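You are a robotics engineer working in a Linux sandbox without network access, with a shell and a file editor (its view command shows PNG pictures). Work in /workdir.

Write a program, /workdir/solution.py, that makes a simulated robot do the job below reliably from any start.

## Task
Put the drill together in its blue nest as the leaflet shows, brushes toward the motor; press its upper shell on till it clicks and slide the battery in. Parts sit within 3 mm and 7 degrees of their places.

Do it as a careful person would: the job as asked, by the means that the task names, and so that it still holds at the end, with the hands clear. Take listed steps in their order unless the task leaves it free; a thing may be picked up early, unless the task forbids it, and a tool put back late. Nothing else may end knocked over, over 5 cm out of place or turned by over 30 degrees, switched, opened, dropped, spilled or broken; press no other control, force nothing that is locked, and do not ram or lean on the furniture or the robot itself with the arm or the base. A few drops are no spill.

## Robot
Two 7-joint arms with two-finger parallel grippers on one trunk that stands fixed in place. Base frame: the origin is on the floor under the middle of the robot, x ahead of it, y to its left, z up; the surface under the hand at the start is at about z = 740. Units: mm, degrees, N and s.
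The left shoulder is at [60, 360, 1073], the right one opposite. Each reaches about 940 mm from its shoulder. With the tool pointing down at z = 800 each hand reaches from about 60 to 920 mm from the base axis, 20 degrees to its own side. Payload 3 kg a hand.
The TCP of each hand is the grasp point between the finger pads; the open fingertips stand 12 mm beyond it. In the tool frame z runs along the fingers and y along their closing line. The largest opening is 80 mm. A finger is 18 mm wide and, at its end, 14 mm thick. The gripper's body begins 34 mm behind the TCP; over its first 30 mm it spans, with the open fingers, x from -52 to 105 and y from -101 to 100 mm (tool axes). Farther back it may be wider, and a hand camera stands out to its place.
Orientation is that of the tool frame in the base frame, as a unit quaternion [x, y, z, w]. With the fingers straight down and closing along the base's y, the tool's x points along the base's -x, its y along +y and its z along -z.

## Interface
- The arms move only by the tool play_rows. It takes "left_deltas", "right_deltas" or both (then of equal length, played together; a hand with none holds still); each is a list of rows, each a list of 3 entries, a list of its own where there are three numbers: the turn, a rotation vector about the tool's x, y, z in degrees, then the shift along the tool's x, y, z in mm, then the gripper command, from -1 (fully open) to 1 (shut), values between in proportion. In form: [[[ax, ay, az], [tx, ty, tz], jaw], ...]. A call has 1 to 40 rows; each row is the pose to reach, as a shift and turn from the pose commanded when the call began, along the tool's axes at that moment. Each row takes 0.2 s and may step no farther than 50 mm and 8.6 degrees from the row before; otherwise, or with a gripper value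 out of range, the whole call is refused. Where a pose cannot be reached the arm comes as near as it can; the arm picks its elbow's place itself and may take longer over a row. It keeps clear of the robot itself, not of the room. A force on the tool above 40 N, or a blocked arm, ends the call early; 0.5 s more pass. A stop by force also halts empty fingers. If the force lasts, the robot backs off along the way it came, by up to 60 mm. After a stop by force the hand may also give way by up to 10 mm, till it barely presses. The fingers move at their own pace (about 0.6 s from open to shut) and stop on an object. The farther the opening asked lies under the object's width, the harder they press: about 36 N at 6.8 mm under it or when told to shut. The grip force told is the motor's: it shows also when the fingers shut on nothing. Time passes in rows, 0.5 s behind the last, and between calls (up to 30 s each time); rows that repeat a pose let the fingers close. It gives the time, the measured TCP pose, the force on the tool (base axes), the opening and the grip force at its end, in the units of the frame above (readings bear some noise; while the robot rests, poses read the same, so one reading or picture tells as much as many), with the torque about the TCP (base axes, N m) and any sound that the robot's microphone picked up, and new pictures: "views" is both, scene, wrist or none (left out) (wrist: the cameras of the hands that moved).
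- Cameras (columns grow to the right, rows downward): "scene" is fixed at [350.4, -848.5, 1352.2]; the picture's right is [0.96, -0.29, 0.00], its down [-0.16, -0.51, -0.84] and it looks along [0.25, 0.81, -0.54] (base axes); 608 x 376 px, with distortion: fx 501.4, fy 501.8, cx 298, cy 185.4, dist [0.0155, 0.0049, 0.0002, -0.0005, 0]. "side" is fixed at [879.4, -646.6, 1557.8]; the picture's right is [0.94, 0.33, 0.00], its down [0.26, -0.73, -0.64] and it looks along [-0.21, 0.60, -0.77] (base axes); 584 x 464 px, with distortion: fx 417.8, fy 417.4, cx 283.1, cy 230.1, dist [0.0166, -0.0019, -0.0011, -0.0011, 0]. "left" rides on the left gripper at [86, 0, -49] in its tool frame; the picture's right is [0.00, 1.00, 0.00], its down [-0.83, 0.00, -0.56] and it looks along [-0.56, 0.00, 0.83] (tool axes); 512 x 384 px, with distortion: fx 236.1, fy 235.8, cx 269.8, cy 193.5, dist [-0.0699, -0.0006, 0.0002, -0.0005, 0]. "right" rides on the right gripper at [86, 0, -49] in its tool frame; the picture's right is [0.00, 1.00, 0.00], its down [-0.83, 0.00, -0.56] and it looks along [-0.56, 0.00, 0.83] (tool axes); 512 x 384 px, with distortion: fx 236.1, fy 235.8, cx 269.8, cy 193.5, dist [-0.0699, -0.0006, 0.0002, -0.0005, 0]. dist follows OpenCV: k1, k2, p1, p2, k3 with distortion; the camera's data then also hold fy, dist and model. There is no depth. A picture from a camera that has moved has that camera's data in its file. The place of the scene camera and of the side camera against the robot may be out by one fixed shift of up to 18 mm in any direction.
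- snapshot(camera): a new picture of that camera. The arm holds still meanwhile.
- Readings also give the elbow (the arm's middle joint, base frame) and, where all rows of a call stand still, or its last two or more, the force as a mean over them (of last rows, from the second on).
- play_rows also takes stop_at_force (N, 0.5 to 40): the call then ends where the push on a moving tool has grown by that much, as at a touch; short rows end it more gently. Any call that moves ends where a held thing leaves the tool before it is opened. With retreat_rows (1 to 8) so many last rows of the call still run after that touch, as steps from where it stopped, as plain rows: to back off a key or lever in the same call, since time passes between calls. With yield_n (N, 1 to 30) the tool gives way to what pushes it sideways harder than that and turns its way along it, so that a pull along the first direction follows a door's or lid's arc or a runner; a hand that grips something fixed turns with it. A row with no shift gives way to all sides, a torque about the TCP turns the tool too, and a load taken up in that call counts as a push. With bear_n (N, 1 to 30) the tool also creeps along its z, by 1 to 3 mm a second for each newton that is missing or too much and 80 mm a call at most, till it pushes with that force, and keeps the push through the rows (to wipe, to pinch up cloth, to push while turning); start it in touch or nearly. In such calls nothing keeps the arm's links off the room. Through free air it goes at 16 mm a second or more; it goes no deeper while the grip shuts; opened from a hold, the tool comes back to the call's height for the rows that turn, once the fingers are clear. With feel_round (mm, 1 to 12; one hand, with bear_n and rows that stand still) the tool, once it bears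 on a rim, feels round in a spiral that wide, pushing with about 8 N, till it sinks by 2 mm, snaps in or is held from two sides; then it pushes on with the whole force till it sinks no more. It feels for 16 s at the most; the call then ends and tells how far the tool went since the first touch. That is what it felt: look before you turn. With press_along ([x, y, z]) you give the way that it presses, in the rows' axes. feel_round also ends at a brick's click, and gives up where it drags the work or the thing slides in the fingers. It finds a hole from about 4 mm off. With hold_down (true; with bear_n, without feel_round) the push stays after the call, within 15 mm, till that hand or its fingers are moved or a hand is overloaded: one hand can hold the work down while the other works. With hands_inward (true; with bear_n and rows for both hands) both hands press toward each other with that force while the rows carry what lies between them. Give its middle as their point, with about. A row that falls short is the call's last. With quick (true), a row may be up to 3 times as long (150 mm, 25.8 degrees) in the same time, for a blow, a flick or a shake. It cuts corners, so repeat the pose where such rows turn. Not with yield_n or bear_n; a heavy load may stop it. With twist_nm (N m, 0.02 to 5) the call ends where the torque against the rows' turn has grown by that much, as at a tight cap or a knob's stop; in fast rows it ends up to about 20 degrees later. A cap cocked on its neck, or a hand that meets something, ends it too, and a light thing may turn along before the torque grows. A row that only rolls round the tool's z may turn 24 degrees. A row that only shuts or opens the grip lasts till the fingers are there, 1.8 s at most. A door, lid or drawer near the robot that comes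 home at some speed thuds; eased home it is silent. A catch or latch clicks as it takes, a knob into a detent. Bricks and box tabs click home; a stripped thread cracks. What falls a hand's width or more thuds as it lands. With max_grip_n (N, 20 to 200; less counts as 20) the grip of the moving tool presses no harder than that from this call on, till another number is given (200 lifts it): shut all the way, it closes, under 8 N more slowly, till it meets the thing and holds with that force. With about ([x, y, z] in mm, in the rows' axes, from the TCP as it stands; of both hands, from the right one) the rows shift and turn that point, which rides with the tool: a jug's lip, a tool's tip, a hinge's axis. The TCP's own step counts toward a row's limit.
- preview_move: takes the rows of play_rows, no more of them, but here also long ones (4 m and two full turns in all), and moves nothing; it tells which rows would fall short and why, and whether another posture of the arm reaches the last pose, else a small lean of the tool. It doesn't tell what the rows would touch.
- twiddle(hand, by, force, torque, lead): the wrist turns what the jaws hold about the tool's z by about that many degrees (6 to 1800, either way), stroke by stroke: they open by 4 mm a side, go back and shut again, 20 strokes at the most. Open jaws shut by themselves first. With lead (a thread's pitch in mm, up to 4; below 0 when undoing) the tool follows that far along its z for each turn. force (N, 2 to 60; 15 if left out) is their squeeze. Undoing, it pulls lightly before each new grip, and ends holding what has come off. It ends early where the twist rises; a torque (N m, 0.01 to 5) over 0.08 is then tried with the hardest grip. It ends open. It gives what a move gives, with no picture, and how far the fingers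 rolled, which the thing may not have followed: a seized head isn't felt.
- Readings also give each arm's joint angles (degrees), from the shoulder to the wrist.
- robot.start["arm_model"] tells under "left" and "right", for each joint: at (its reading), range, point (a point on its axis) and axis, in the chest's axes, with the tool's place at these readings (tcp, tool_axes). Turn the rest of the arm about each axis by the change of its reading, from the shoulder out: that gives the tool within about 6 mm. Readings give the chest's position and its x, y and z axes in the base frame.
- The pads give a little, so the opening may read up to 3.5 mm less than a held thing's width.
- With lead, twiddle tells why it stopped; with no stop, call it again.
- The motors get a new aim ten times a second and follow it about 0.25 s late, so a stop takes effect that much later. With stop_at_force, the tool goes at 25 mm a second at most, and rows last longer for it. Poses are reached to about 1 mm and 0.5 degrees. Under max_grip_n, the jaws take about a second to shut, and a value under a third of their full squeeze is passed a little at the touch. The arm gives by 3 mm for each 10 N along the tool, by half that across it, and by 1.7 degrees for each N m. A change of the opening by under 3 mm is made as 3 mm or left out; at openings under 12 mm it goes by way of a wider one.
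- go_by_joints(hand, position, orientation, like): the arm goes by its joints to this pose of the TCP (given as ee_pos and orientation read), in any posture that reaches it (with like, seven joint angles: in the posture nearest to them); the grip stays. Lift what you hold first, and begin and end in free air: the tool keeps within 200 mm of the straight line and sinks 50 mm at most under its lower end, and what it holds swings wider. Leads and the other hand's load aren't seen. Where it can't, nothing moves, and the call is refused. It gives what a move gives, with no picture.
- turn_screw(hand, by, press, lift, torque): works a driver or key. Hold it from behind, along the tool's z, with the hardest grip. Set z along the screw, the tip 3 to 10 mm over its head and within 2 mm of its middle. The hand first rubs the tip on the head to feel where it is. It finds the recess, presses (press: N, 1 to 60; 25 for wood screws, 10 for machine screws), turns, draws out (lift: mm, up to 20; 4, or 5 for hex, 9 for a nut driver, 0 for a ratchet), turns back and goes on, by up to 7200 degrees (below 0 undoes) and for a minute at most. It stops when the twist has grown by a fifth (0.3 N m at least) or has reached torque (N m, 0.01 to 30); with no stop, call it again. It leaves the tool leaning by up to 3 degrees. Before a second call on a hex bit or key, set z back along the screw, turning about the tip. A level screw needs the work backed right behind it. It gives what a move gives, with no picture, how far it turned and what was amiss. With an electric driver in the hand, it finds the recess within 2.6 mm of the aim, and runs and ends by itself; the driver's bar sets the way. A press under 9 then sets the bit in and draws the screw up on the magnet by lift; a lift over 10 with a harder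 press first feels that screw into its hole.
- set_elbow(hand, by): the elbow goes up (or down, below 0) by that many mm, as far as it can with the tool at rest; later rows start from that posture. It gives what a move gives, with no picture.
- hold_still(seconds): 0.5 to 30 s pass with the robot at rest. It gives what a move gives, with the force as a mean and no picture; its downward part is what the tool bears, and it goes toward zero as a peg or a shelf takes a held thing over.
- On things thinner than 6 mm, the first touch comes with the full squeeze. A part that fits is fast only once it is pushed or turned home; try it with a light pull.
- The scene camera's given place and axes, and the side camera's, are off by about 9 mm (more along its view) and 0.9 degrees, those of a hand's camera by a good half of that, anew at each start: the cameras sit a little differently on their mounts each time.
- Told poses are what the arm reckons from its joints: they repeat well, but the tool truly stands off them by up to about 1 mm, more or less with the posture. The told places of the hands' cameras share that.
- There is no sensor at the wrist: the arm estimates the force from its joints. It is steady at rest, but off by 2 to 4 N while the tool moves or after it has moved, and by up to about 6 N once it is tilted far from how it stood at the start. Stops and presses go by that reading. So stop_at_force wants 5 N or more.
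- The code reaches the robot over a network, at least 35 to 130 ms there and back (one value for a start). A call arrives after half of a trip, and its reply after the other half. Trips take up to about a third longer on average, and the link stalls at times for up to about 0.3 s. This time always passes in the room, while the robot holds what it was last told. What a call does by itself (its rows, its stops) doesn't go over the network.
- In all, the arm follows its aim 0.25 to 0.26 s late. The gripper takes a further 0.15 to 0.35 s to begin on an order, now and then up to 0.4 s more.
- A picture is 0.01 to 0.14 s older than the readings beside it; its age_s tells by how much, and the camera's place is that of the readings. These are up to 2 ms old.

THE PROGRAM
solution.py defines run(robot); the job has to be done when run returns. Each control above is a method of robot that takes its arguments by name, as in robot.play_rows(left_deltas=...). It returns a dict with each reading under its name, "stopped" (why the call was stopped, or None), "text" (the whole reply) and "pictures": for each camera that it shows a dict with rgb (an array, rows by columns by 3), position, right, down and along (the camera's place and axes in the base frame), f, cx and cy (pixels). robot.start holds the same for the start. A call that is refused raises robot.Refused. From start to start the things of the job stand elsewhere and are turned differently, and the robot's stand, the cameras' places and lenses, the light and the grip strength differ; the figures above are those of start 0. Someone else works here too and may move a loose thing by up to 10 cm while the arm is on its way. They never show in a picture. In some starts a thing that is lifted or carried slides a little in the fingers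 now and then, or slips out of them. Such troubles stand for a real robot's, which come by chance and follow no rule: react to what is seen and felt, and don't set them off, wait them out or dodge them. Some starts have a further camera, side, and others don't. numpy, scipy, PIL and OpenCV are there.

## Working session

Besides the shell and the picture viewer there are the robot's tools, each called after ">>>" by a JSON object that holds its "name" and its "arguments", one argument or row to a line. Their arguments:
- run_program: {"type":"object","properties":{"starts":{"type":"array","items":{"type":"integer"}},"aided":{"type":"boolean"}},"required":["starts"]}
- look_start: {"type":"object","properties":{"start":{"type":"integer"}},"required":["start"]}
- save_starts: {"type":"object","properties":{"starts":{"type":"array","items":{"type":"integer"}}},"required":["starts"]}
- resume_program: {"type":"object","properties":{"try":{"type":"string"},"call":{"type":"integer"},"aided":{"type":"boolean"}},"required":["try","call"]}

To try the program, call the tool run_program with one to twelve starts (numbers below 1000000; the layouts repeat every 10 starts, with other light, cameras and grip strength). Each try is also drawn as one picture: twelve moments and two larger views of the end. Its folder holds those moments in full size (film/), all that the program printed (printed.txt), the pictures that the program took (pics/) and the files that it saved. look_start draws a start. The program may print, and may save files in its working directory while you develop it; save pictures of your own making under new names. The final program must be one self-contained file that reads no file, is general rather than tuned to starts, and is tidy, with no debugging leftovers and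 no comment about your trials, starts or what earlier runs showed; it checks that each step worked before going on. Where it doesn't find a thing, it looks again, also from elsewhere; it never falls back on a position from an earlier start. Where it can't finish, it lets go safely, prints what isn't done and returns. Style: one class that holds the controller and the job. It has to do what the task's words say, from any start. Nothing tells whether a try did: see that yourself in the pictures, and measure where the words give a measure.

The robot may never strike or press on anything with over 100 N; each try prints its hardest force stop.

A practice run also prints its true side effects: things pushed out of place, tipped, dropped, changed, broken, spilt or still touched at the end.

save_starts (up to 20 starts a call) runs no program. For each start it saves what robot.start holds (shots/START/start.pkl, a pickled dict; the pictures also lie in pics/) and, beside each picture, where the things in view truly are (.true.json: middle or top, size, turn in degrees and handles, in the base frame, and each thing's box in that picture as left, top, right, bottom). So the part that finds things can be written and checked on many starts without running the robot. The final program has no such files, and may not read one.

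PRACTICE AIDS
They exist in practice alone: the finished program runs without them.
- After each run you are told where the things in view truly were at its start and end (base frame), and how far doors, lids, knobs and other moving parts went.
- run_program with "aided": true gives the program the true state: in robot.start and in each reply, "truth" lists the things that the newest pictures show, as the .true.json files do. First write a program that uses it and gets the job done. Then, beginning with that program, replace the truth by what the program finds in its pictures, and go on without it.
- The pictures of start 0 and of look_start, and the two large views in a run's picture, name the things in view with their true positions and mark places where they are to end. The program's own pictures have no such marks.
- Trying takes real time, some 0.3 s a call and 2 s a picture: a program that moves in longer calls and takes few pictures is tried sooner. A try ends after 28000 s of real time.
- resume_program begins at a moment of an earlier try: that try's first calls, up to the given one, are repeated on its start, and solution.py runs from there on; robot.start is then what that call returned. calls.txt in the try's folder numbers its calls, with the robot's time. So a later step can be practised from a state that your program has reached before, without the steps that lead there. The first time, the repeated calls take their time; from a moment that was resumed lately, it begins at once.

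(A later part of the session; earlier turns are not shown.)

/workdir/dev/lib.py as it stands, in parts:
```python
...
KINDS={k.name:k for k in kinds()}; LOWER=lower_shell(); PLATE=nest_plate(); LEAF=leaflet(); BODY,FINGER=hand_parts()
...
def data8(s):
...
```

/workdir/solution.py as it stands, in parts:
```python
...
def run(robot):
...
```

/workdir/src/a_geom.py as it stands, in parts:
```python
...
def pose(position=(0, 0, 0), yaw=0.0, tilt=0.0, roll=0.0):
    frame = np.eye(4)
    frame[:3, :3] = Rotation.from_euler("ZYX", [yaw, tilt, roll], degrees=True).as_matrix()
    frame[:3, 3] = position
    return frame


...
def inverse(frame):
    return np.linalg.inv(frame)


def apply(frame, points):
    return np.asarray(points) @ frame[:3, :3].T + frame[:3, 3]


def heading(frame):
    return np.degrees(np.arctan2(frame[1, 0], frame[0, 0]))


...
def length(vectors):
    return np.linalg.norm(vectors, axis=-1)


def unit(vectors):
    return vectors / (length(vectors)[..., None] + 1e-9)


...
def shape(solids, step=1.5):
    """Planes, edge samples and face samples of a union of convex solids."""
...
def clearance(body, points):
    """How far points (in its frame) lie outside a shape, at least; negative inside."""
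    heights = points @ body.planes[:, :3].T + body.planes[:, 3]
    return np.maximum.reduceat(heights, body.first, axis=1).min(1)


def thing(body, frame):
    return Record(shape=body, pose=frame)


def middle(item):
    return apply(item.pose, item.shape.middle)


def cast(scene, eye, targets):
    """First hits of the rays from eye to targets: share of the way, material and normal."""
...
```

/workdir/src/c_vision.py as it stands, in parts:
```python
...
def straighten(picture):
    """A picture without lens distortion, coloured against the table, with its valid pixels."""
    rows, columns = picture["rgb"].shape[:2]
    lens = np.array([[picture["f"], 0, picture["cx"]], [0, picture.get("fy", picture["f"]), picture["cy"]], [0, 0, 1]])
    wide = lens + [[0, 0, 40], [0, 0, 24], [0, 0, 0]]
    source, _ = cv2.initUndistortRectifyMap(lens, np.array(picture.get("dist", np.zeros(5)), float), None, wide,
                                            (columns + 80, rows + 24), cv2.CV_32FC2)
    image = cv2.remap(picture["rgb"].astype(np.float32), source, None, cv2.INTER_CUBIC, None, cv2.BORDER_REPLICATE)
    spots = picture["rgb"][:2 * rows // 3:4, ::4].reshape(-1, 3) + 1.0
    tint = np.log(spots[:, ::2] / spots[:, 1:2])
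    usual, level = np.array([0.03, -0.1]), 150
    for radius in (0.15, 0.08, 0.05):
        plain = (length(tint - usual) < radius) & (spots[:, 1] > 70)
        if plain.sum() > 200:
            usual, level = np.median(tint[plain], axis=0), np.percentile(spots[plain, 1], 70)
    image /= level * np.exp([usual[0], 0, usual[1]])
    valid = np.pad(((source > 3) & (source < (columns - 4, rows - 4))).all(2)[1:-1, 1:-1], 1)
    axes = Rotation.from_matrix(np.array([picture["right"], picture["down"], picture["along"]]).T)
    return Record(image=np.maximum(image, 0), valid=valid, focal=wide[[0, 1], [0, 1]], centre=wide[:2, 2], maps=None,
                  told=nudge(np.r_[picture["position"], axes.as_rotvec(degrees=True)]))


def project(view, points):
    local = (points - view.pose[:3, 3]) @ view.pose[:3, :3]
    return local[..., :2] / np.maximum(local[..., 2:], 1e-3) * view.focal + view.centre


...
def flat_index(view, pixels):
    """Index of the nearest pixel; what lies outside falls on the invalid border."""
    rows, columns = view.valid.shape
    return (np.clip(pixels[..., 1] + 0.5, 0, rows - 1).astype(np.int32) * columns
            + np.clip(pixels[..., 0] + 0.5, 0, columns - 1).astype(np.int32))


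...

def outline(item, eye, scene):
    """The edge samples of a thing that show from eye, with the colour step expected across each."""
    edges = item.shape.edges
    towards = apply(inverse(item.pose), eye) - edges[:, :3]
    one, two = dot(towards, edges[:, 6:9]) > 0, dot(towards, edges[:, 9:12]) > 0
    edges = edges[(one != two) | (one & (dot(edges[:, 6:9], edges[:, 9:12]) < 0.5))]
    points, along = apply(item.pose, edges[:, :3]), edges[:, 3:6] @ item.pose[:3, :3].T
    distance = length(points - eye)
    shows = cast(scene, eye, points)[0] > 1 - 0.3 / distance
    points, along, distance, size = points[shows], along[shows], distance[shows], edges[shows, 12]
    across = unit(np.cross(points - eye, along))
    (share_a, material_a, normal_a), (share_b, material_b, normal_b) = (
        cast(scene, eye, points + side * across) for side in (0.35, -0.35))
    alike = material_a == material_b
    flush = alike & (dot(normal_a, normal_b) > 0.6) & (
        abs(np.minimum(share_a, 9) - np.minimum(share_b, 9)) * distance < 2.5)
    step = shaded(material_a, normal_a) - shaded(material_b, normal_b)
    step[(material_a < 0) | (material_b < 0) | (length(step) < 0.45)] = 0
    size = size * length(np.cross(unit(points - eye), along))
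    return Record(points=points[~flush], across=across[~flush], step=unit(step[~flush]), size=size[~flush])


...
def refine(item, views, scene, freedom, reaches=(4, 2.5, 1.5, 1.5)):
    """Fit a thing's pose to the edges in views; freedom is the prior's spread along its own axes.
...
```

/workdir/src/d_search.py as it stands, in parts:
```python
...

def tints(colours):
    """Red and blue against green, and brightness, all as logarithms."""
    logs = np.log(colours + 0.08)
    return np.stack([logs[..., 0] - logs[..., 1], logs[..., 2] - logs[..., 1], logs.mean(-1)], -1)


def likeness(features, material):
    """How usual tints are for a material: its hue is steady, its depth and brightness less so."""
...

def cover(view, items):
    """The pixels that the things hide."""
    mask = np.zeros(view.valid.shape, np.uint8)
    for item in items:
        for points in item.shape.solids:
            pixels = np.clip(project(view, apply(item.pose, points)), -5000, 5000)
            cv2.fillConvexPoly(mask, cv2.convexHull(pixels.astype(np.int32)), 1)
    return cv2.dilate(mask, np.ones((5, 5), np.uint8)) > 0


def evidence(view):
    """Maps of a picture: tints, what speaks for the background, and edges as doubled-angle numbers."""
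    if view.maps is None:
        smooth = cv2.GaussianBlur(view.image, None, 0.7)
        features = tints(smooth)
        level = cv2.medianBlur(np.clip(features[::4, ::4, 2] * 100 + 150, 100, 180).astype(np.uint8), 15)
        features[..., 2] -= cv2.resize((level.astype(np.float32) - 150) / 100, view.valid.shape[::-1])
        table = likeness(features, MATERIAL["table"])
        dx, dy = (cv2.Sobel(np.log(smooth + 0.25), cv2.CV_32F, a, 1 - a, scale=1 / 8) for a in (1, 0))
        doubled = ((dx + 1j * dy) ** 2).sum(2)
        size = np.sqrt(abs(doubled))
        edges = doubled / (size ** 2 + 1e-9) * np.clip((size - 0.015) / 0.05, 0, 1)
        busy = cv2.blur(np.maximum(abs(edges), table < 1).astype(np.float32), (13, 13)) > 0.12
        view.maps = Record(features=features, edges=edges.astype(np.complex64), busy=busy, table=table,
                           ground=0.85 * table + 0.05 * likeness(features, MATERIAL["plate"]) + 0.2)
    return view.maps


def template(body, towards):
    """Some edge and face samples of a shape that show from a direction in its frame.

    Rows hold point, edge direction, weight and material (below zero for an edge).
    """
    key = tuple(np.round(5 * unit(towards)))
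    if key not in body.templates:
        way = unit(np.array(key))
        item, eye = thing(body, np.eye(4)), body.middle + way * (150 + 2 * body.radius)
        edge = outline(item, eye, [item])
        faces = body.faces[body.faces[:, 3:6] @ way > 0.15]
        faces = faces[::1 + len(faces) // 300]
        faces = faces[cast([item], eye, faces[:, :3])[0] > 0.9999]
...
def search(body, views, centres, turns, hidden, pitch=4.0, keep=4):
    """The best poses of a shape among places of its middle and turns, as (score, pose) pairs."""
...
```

View /workdir/pics/m.png

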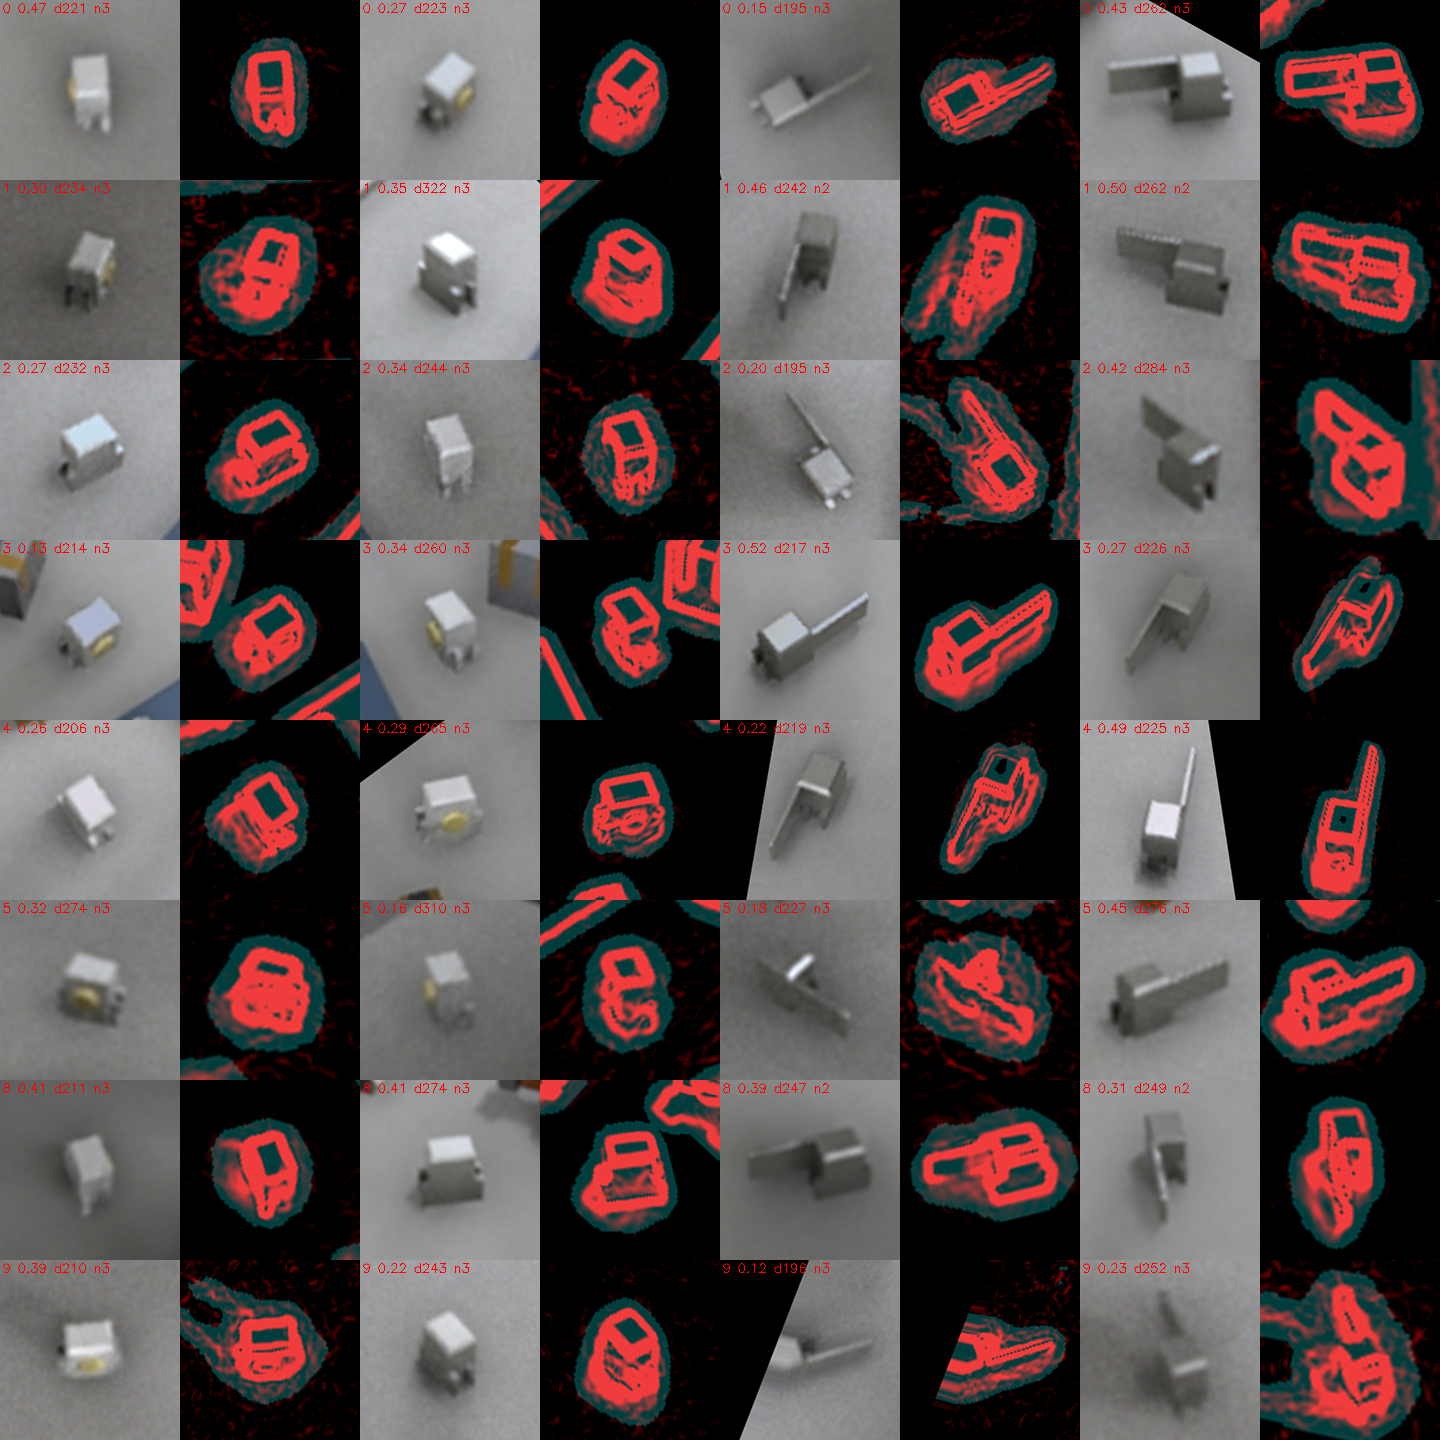

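```bash
cd /workdir; python3 - <<'E'
s=open('/workdir/src/d_search.py').read()
i=s.index('def cover(')
s=s[:i]+'''def cover(view, items):
    """The pixels that the things hide."""
    mask = np.zeros(view.valid.shape, np.uint8)
    for item in items:
        for points in item.shape.solids:
            pixels = np.clip(project(view, apply(item.pose, points)), -5000, 5000)
            cv2.fillConvexPoly(mask, cv2.convexHull(pixels.astype(np.int32)), 1)
    return cv2.dilate(mask, np.ones((5, 5), np.uint8)) > 0


def evidence(view, hidden):
    """Maps of a picture for searching, leaving out what the hidden things cover.

    An edge is a complex number whose angle is twice that of its normal.
    """
    smooth = cv2.GaussianBlur(view.image, None, 0.6)
    features = tints(smooth)
    level = cv2.medianBlur(np.clip(features[::4, ::4, 2] * 100 + 150, 100, 180).astype(np.uint8), 15)
    features[..., 2] -= cv2.resize((level.astype(np.float32) - 150) / 100, view.valid.shape[::-1])
    dx, dy = (cv2.Sobel(np.log(smooth + 0.25), cv2.CV_32F, a, 1 - a, scale=1 / 8) for a in (1, 0))
    doubled = ((dx + 1j * dy) ** 2).sum(2)
    size = np.sqrt(abs(doubled))
    strength = np.clip((size - 0.012) / (1.4 * cv2.blur(size, (7, 7)) + 0.015), 0, 1)
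    table = likeness(features, MATERIAL["table"])
    return Record(view=view, features=features, table=table, odds={}, blurred={},
                  ground=0.85 * table + 0.05 * likeness(features, MATERIAL["plate"]) + 0.2,
                  edges=doubled / (size ** 2 + 1e-9) * strength,
                  busy=cv2.blur(np.maximum(strength, table < 1), (9, 9)),
                  free=view.valid & ~cover(view, hidden + view.near))


def odds(maps, material):
    """For each pixel, the log odds of a material against the background."""
    if material not in maps.odds:
        chance = 0.9 * likeness(maps.features, material) + 0.03 * maps.table + 0.2
        maps.odds[material] = (np.log(chance / maps.ground) / 5).astype(np.float16).ravel()
    return maps.odds[material]


def blurred(maps, blur):
    if blur not in maps.blurred:
        real, imaginary = (cv2.GaussianBlur(part * maps.free, None, blur) for part in (maps.edges.real, maps.edges.imag))
        maps.blurred[blur] = ((real + 1j * imaginary) * np.hypot(1, blur)).astype(np.complex64).ravel()
    return maps.blurred[blur]


def spaced(rows, count, weight):
    """So many of the rows, spread by their weights (column 6), which then sum to weight."""
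    chosen = rows[np.searchsorted(np.cumsum(rows[:, 6]), (np.arange(count) + 0.5) / count * rows[:, 6].sum())]
    chosen[:, 6] = weight / count
    return chosen


def template(body, towards):
    """Samples of a shape seen from a direction in its frame: edges, faces and a ring about it.

    Rows hold point, edge direction, weight and material (or EDGE or RING).
    """
    key = tuple(np.round(5 * unit(towards)))
    if key not in body.templates:
        way = unit(np.array(key))
        item, eye = thing(body, np.eye(4)), body.middle + way * (150 + 2 * body.radius)
        edge = outline(item, eye, [item], 0.8)
        lines = np.c_[edge.points, np.cross(edge.across, way), edge.size, np.full(len(edge.size), EDGE)]
        faces = body.faces[body.faces[:, 3:6] @ way > 0.1]
        faces = faces[::1 + len(faces) // 300]
        faces = faces[cast([item], eye, faces[:, :3])[0] > 0.9999]
        faces[:, 6] *= faces[:, 3:6] @ way
        side = unit(np.cross(way, [0.3, 0.2, 0.1]))
        outward = np.array([side * np.cos(a) + np.cross(way, side) * np.sin(a) for a in np.arange(16) * np.pi / 8])
        ring = body.corners[(outward @ body.corners.T).argmax(1)] + 9 * outward
        body.templates[key] = np.concatenate([spaced(lines, 80, 0.7), spaced(faces, 48, 0.3),
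                                              np.c_[ring, outward, np.full((16, 2), [0.5 / 16, RING])]])
    return body.templates[key]


def scores(maps, body, centres, turns, blur=0.5):
    """How well a shape fits a picture, for each place of its middle and each turn."""
    view = maps.view
    eye, axes = view.pose[:3, 3], view.pose[:3, :3]
    stride = 2 if blur > 1 else 1
    rows = np.array([template(body, (eye - centres.mean(0)) @ turn)[::stride] for turn in turns])
    to_camera = turns.transpose(0, 2, 1) @ axes
    local = (((centres - eye) @ axes).astype(np.float32)[:, None, None]
             + ((rows[..., :3] - body.middle) @ to_camera).astype(np.float32))
    index = flat_index(view, local[..., :2] / np.maximum(local[..., 2:], 1) * view.focal + view.centre)
    mean, along = local.mean(0), rows[..., 3:6] @ to_camera
    tangent = unit(along[..., :2] * mean[..., 2:] - mean[..., :2] * along[..., 2:])
    values = np.empty(index.shape, np.float32)
    for material in np.unique(rows[..., 7]).astype(int):
        mine = rows[..., 7] == material
        if material == EDGE:
            values[:, mine] = -(blurred(maps, blur)[index[:, mine]] * (tangent[mine] @ [1, -1j]) ** 2).real
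        elif material == RING:
            values[:, mine] = -maps.busy.ravel()[index[:, mine]]
        else:
            values[:, mine] = odds(maps, material)[index[:, mine]]
    return stride * dot(values * maps.free.ravel()[index], rows[..., 6])


def best_maps(atlas, point, count=3):
    """The pictures that show a point best."""
    around = point + 10 * np.r_[np.eye(3), -np.eye(3), np.zeros((3, 3))]
    shown = [maps.free.ravel()[flat_index(maps.view, project(maps.view, around))].mean() for maps in atlas]
    order = np.argsort([length(maps.view.pose[:3, 3] - point) + 300 * (1 - share) for maps, share in zip(atlas, shown)])
    return [atlas[i] for i in order if shown[i] > 0.4][:count]


def grid(centre, reach, pitch):
    """Points on a level grid about a centre."""
    x, y = (np.arange(-(r // pitch), r // pitch + 1) * pitch for r in np.broadcast_to(reach, 2))
    return centre + np.stack(np.broadcast_arrays(x[:, None], y, 0.0), -1).reshape(-1, 3)


def yawed(turn, angles):
    return np.array([pose(yaw=angle)[:3, :3] @ turn for angle in angles])


def centred(body, place, turn):
    frame = np.eye(4)
    frame[:3, :3], frame[:3, 3] = turn, place - turn @ body.middle
    return frame


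def candidates(body, atlas, centres, turns, pitch, count):
    """The best few (place, turn) pairs of a coarse search."""
    seen = busy = 0
    for maps in atlas:
        index = flat_index(maps.view, project(maps.view, centres))
        seen = seen + maps.free.ravel()[index]
        busy = busy + maps.free.ravel()[index] * (maps.busy.ravel()[index] > 0.1)
    centres = centres[(busy > 0) & (busy >= 0.6 * seen)]
    tiles, found = np.unique(centres // (10 * pitch), axis=0, return_inverse=True)[1].ravel(), []
    for tile in set(tiles):
        places = centres[tiles == tile]
        chosen = best_maps(atlas, places.mean(0))
        total = sum(scores(maps, body, places, turns,
                           1.5 if length(places[0] - maps.view.pose[:3, 3]) > 45 * pitch else 3) for maps in chosen)
        if chosen:
            total /= max(len(chosen), min(len(atlas), 2))
            found += [(total[i, j], places[i], turns[j]) for i, j in zip(*np.nonzero(total > 0.7 * total.max()))]
    best = []
    for _, place, turn in sorted(found, key=lambda entry: -entry[0]):
        rivals = [other for spot, other in best if length(place - spot) < max(3 * pitch, body.radius)]
        if len(rivals) < 3 and all(np.trace(turn.T @ other) < 2.4 for other in rivals):
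            best.append((place, turn))
        if len(best) == count:
            break
    return best


def polish(body, atlas, place, turn, scene, pitch=4.0, sweep=15.0):
    """Search finely near a guess and fit the edges; the thing with its score, or None."""
    chosen = best_maps(atlas, place)
    if not chosen:
        return None
    for reach, angle, blur in ((1.5 * pitch, sweep, 1.0), (0.5 * pitch, sweep / 3, 0.5)):
        places, turns = grid(place, reach, reach / 3.01), yawed(turn, np.linspace(-angle, angle, 7))
        total = sum(scores(maps, body, places, turns, blur) for maps in chosen)
        i, j = np.unravel_index(total.argmax(), total.shape)
        place, turn = places[i], turns[j]
    item, up = thing(body, centred(body, place, turn)), abs(turn[2])
    refine(item, [maps.view for maps in chosen], scene, np.r_[2 - 1.7 * up, 5 * up], (2.5, 1.5))
    item.score = sum(scores(maps, body, middle(item)[None], item.pose[None, :3, :3]).item()
                     for maps in chosen) / max(len(chosen), min(len(atlas), 2))
    return item


def identify(body, atlas, centres, turns, scene, pitch, count=8):
    """The best match of a shape among places of its middle and turns, or None."""
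    items = [polish(body, atlas, place, turn, scene, pitch)
             for place, turn in candidates(body, atlas, centres, turns, pitch, count)]
    return max(filter(None, items), key=lambda item: item.score, default=None)

'''
s=s.replace('def tints(','EDGE, RING = -1, -2\n\n\ndef tints(',1)
open('/workdir/src/d_search.py','w').write(s)
s=open('/workdir/src/c_vision.py').read()
s=s.replace("def outline(item, eye, scene):","def outline(item, eye, scene, crease=0.5):").replace("edges[:, 9:12]) < 0.5))]","edges[:, 9:12]) < crease))]").replace("normal_b) > 0.6) & (","normal_b) > crease) & (").replace(" maps=None,","")
open('/workdir/src/c_vision.py','w').write(s)
E
cat > dev/t14.py <<'E'
exec(open('dev/lib.py').read())
ORDER=['upper shell','battery','gear unit','motor','trigger switch','control board','capacitor','speed slide','terminal block','dust filter','reversing lever','brush holder','brush holder','belt clip','work light']
def go(s):
    vs,parts,nest,leaf=data8(s); t0=time.time()
    lf=thing(LEAF,pose((leaf['centre'][0],leaf['centre'][1],740),leaf['yaw']+90)@pose((-96.5,0,0)))
    found=[]; out=[]; atlas=[evidence(v,[lf,nest[0]]) for v in vs]
    for name in ORDER:
        k=KINDS[name]; pitch=max(4,k.shape.radius/9); G=grid(np.array([655,nest[0].pose[1,3],740+k.shape.middle[2]]),(305,372),pitch)
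        for it in found+nest+[lf]:
            q=apply(inverse(it.pose),G); q[:,2]=4 if it is nest[1] else 12; near=length(q-it.shape.middle)<it.shape.radius+10; near[near]=clearance(it.shape,q[near])<3; G=G[~near]
        it=identify(k.shape,atlas,G,yawed(np.eye(3),np.arange(0,k.symmetry,15 if k.shape.radius>40 else 22.5)),nest+[table],pitch)
        tr=min([p for p in parts if p.kind is k],key=lambda p:length(middle(p)-middle(it))); e=length(middle(tr)-middle(it)); a=(heading(it.pose)-heading(tr.pose)+k.symmetry/2)%k.symmetry-k.symmetry/2
        out.append(f"{name[:5]} {it.score:.2f}"+(f" !!{e:.0f}mm {a:.0f}d {middle(it)[:2].round()}" if e>3 or (abs(a)>8 and k.symmetry>20) else '')); found.append(it)
        for m in atlas: m.free&=~cover(m.view,[it])
    print(s,'%.0fs'%(time.time()-t0),' '.join(out),flush=True)
if sys.argv[1]=='p':
    import cProfile,pstats; cProfile.run('go(0)','/tmp/p'); pstats.Stats('/tmp/p').sort_stats('cumtime').print_stats(18)
else:
    for s in map(int,sys.argv[1:]): go(s)
E
export OMP_NUM_THREADS=1 OPENBLAS_NUM_THREADS=1; python3 dev/t14.py 0 1 2 3 4 > /tmp/a.txt 2>&1 & python3 dev/t14.py 5 6 7 8 9; wait; cat /tmp/a.txt; python3 dev/t14.py p | tail -22 | cut -c1-130
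```

```text
5 83s upper 0.77 batte 0.52 gear  0.41 motor 0.42 trigg 0.48 contr 0.76 capac 0.66 speed 0.62 termi 0.37 dust  0.54 rever 0.72 brush 0.73 brush 0.47 !!2mm 92d [703. 100.] belt  0.30 work  0.25
6 56s upper 0.74 batte 0.55 gear  0.38 motor 0.42 trigg 0.62 contr 0.43 capac 0.74 speed 0.65 termi 0.50 dust  0.58 rever 0.60 brush 0.65 !!2mm 87d [924. 159.] brush 0.53 belt  0.35 work  0.33
7 77s upper 0.70 batte 0.61 gear  0.38 motor 0.44 trigg 0.48 contr 0.65 capac 0.59 speed 0.53 termi 0.39 dust  0.48 rever 0.65 brush 0.68 brush 0.62 belt  0.25 work  0.33
8 52s upper 0.81 batte 0.70 gear  0.39 motor 0.35 trigg 0.28 contr 0.59 capac 0.71 speed 0.67 termi 0.49 dust  0.55 rever 0.72 brush 0.70 brush 0.69 belt  0.34 work  0.35
9 65s upper 0.52 batte 0.79 gear  0.31 motor 0.34 trigg 0.56 contr 0.87 capac 0.74 speed 0.57 termi 0.17 dust  0.58 rever 0.61 brush 0.61 brush 0.51 belt  0.20 work  0.27
0 80s upper 0.72 batte 0.40 gear  0.44 motor 0.41 trigg 0.61 contr 0.73 capac 0.65 speed 0.69 termi 0.44 dust  0.50 rever 0.60 brush 0.62 brush 0.54 !!2mm 84d [883. 163.] belt  0.30 work  0.35
1 66s upper 0.84 batte 0.70 gear  0.35 motor 0.41 trigg 0.67 contr 0.78 capac 0.68 speed 0.71 termi 0.45 dust  0.54 rever 0.63 brush 0.69 brush 0.65 belt  0.39 work  0.34
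2 71s upper 0.73 batte 0.70 gear  0.41 motor 0.19 trigg 0.66 contr 0.40 capac 0.66 speed 0.58 !!3mm -1d [808. -93.] termi 0.49 dust  0.53 rever 0.69 brush 0.64 brush 0.62 belt  0.30 work  0.30
3 50s upper 0.76 batte 0.45 gear  0.43 motor 0.36 trigg 0.73 contr 0.76 capac 0.72 speed 0.70 termi 0.43 dust  0.58 rever 0.46 brush 0.67 brush 0.67 belt  0.41 work  0.24
4 52s upper 0.70 batte 0.59 gear  0.32 motor 0.38 trigg 0.61 contr 0.76 capac 0.68 speed 0.71 termi 0.50 dust  0.56 rever 0.66 brush 0.72 brush 0.38 belt  0.34 work  0.27

   ncalls  tottime  percall  cumtime  percall filename:lineno(function)
        1    0.000    0.000   85.136   85.136 {built-in method builtins.exec}
        1    0.001    0.001   85.136   85.136 <string>:1(<module>)
        1    0.253    0.253   85.135   85.135 /workdir/dev/t14.py:3(go)
       15    0.004    0.000   81.841    5.456 <string>:190(identify)
     3035    0.097    0.000   69.073    0.023 {built-in method builtins.sum}
     5668   21.623    0.004   68.343    0.012 <string>:98(scores)
       15    0.365    0.024   66.969    4.465 <string>:146(candidates)
     6683    0.139    0.000   62.703    0.009 <string>:158(<genexpr>)
    71124    2.207    0.000   32.913    0.000 <string>:75(template)
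     2704    1.364    0.001   25.095    0.009 <string>:55(outline)
    10228   14.619    0.001   24.839    0.002 <string>:159(cast)
      110    0.028    0.000   14.868    0.135 <string>:173(polish)
     8112    0.141    0.000   12.839    0.002 <string>:66(<genexpr>)
      110    0.060    0.001    8.379    0.076 <string>:128(refine)
      588    0.321    0.001    7.636    0.013 <string>:77(profiles)
      808    0.012    0.000    5.750    0.007 <string>:180(<genexpr>)
```

```bash
cd /workdir; ls; ls src dev runs; cat src/a_geom.py
```

```text
dev
pics
runs
shots
solution.py
src
start0
dev:
X.pkl
ba.py
base.py
base2.py
cal8.pkl
cam.py
crop.py
dims.pkl
edge.py
fitparts.py
leaf.py
lib.py
lower.pkl
models0.py
sheet.py
shellcams.pkl
t1.py
t10.py
t11.py
t12.py
t13.py
t14.py
t15.py
t2.py
t3.py
t4.py
t5.py
t6.py
t7.py
t8.py
t9.py

runs:
002_start3
003_start0
004_start0
005_start0
006_start2
007_start0
008_start0
008_start1
008_start2
008_start3
008_start4
008_start5
008_start6
008_start7
008_start8
008_start9

src:
a_geom.py
b_models.py
c_vision.py
d_search.py
"""Assemble the cordless drill in its nest.

Every part is a small model of convex solids. The hand cameras find the parts by
fitting these models to their pictures; the same models serve to plan free grips.
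Lengths are in mm, angles in degrees, poses are 4 x 4 matrices.
"""
from itertools import product
from types import SimpleNamespace as Record

import cv2
import numpy as np
from scipy.spatial import ConvexHull
from scipy.spatial.transform import Rotation

TABLE = 740.0
HANDS = ("right", "left")


# ---------------------------------------------------------------- poses

def pose(position=(0, 0, 0), yaw=0.0, tilt=0.0, roll=0.0):
    frame = np.eye(4)
    frame[:3, :3] = Rotation.from_euler("ZYX", [yaw, tilt, roll], degrees=True).as_matrix()
    frame[:3, 3] = position
    return frame


def nudge(step):
    """The pose of a shift and a rotation vector, given as six numbers."""
    frame = np.eye(4)
    frame[:3, :3] = Rotation.from_rotvec(np.array(step[3:], float), degrees=True).as_matrix()
    frame[:3, 3] = step[:3]
    return frame


def six(frame):
    return np.r_[frame[:3, 3], Rotation.from_matrix(frame[:3, :3]).as_rotvec(degrees=True)]


def inverse(frame):
    return np.linalg.inv(frame)


def apply(frame, points):
    return np.asarray(points) @ frame[:3, :3].T + frame[:3, 3]


def heading(frame):
    return np.degrees(np.arctan2(frame[1, 0], frame[0, 0]))


def wrap(angle):
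    return (angle + 180) % 360 - 180


def length(vectors):
    return np.linalg.norm(vectors, axis=-1)


def unit(vectors):
    return vectors / (length(vectors)[..., None] + 1e-9)


def dot(a, b):
    return (a * b).sum(-1)


# ---------------------------------------------------------------- solids

def span(limits):
    return (-limits, limits) if np.isscalar(limits) else limits


def block(material, x, y, z, bevel=0.0, foot=0.0, corner=0.0):
    """A box with bevelled top and foot edges; with a corner radius they are rounded instead."""
    (x0, x1), (y0, y1), (z0, z1) = sorted(span(x)), sorted(span(y)), z
    arc = np.linspace(0, np.pi / 2, 5 if corner else 2)
    levels = [(z + way * size * (1 - np.sin(a)), size * (1 - np.cos(a)))
              for z, way, size in ((z0, 1, foot), (z1, -1, bevel)) for a in (arc if size else arc[:1])]
    points = []
    for (height, inset), (cx, sx), (cy, sy) in product(levels, ((x0, -1), (x1, 1)), ((y0, -1), (y1, 1))):
        radius = max(corner - inset, 0)
        for a in arc if corner else arc[:1]:
            points.append([cx - sx * (inset + radius - radius * np.cos(a)),
                           cy - sy * (inset + radius - radius * np.sin(a)), height])
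    return material, np.array(points, float)


def drum(material, frame, *profile):
    """A body turned about the x axis of the frame, from (x, radius) pairs."""
    turns = np.arange(24) * np.pi / 12
    points = [[x, r * np.cos(a), r * np.sin(a)] for x, r in profile for a in turns]
    return material, apply(frame, points)


def placed(frame, solids):
    return [(material, apply(frame, points)) for material, points in solids]


def face_samples(triangles, step):
    """Evenly strewn points on triangles, and the triangle of each."""
    areas = length(np.cross(triangles[:, 1] - triangles[:, 0], triangles[:, 2] - triangles[:, 0])) / 2
    count = max(4, int(areas.sum() / step ** 2))
    order = np.arange(count) + 0.5
    owner = np.searchsorted(np.cumsum(areas), order / count * areas.sum())
    a, b = np.sqrt(order * 0.7548777 % 1), order * 0.5698403 % 1
    shares = np.stack([1 - a, a * (1 - b), a * b], 1)
    return (triangles[owner] * shares[..., None]).sum(1), owner, areas.sum() / count


def shape(solids, step=1.5):
    """Planes, edge samples and face samples of a union of convex solids."""
    planes, spheres, edges, faces = [], [], [], []
    for material, points in solids:
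        hull = ConvexHull(points)
        centre = (points.min(0) + points.max(0)) / 2
        spheres.append([*centre, length(points - centre).max()])
        planes.append(np.unique(hull.equations.round(5) + 0.0, axis=0))
        normals = hull.equations[:, :3]
        for i, k in product(range(len(normals)), range(3)):
            j = hull.neighbors[i, k]
            a, b = points[np.delete(hull.simplices[i], k)]
            size = length(b - a)
            if j > i and normals[i] @ normals[j] < 0.9999 and size > 0.4 * step:
                count = max(1, round(size / step))
                edges += [np.r_[a + (b - a) * (n + 0.5) / count, (b - a) / size, normals[i], normals[j], size / count]
                          for n in range(count)]
        spots, owner, area = face_samples(points[hull.simplices], 1.4 * step)
        faces.append(np.c_[spots, normals[owner], np.full((len(spots), 2), [area, MATERIAL[material]])])
    corners = np.concatenate([points for _, points in solids])
    counts = np.array([len(p) for p in planes])
    body = Record(planes=np.concatenate(planes), count=counts, first=np.cumsum(counts) - counts,
                  spheres=np.array(spheres), solids=[points for _, points in solids],
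                  material=np.array([MATERIAL[material] for material, _ in solids]),
                  corners=corners[ConvexHull(corners).vertices], low=corners.min(0), high=corners.max(0),
                  templates={})
    body.middle = (body.low + body.high) / 2
    body.radius = length(corners - body.middle).max()
    edges, faces = np.array(edges), np.concatenate(faces)
    body.edges = edges[clearance(body, edges[:, :3]) > -0.02]
    body.faces = faces[clearance(body, faces[:, :3] + 0.02 * faces[:, 3:6]) > 0]
    return body


def clearance(body, points):
    """How far points (in its frame) lie outside a shape, at least; negative inside."""
    heights = points @ body.planes[:, :3].T + body.planes[:, 3]
    return np.maximum.reduceat(heights, body.first, axis=1).min(1)


def thing(body, frame):
    return Record(shape=body, pose=frame)


def middle(item):
    return apply(item.pose, item.shape.middle)


def cast(scene, eye, targets):
    """First hits of the rays from eye to targets: share of the way, material and normal."""
    rays = targets - eye
    ways = unit(rays)
    share = np.full(len(rays), np.inf)
    material, normal = np.full(len(rays), -1), np.zeros_like(rays)
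    for item in scene:
        body, turn = item.shape, item.pose[:3, :3]
        origin = (eye - item.pose[:3, 3]) @ turn
        spheres = body.spheres[:, :3] - origin
        least = np.sqrt(np.maximum(dot(spheres, spheres) - body.spheres[:, 3] ** 2, 0))
        ray, solid = np.nonzero(ways @ (turn @ spheres.T) >= np.where(least > 0, least, -np.inf))
        if not len(ray):
            continue
        counts = body.count[solid]
        first = np.cumsum(counts) - counts
        plane = np.arange(counts.sum()) + np.repeat(body.first[solid] - first, counts)
        slope = np.einsum("ij,ij->i", np.repeat((rays @ turn)[ray], counts, 0), body.planes[plane, :3])
        meet = -(body.planes[:, :3] @ origin + body.planes[:, 3])[plane] / np.where(slope == 0, 1e-9, slope)
        entries = np.where(slope < 0, meet, -1)
        enter = np.maximum.reduceat(entries, first)
        face = np.maximum.reduceat(plane * (entries == np.repeat(enter, counts)), first)
        hits = np.flatnonzero((enter > 0) & (enter < share[ray])
                              & (enter < np.minimum.reduceat(np.where(slope < 0, 1e9, meet), first)))
        hits = hits[np.argsort(-enter[hits])]
        share[ray[hits]], material[ray[hits]] = enter[hits], body.material[solid[hits]]
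        normal[ray[hits]] = body.planes[face[hits], :3] @ turn.T
    return share, material, normal
```

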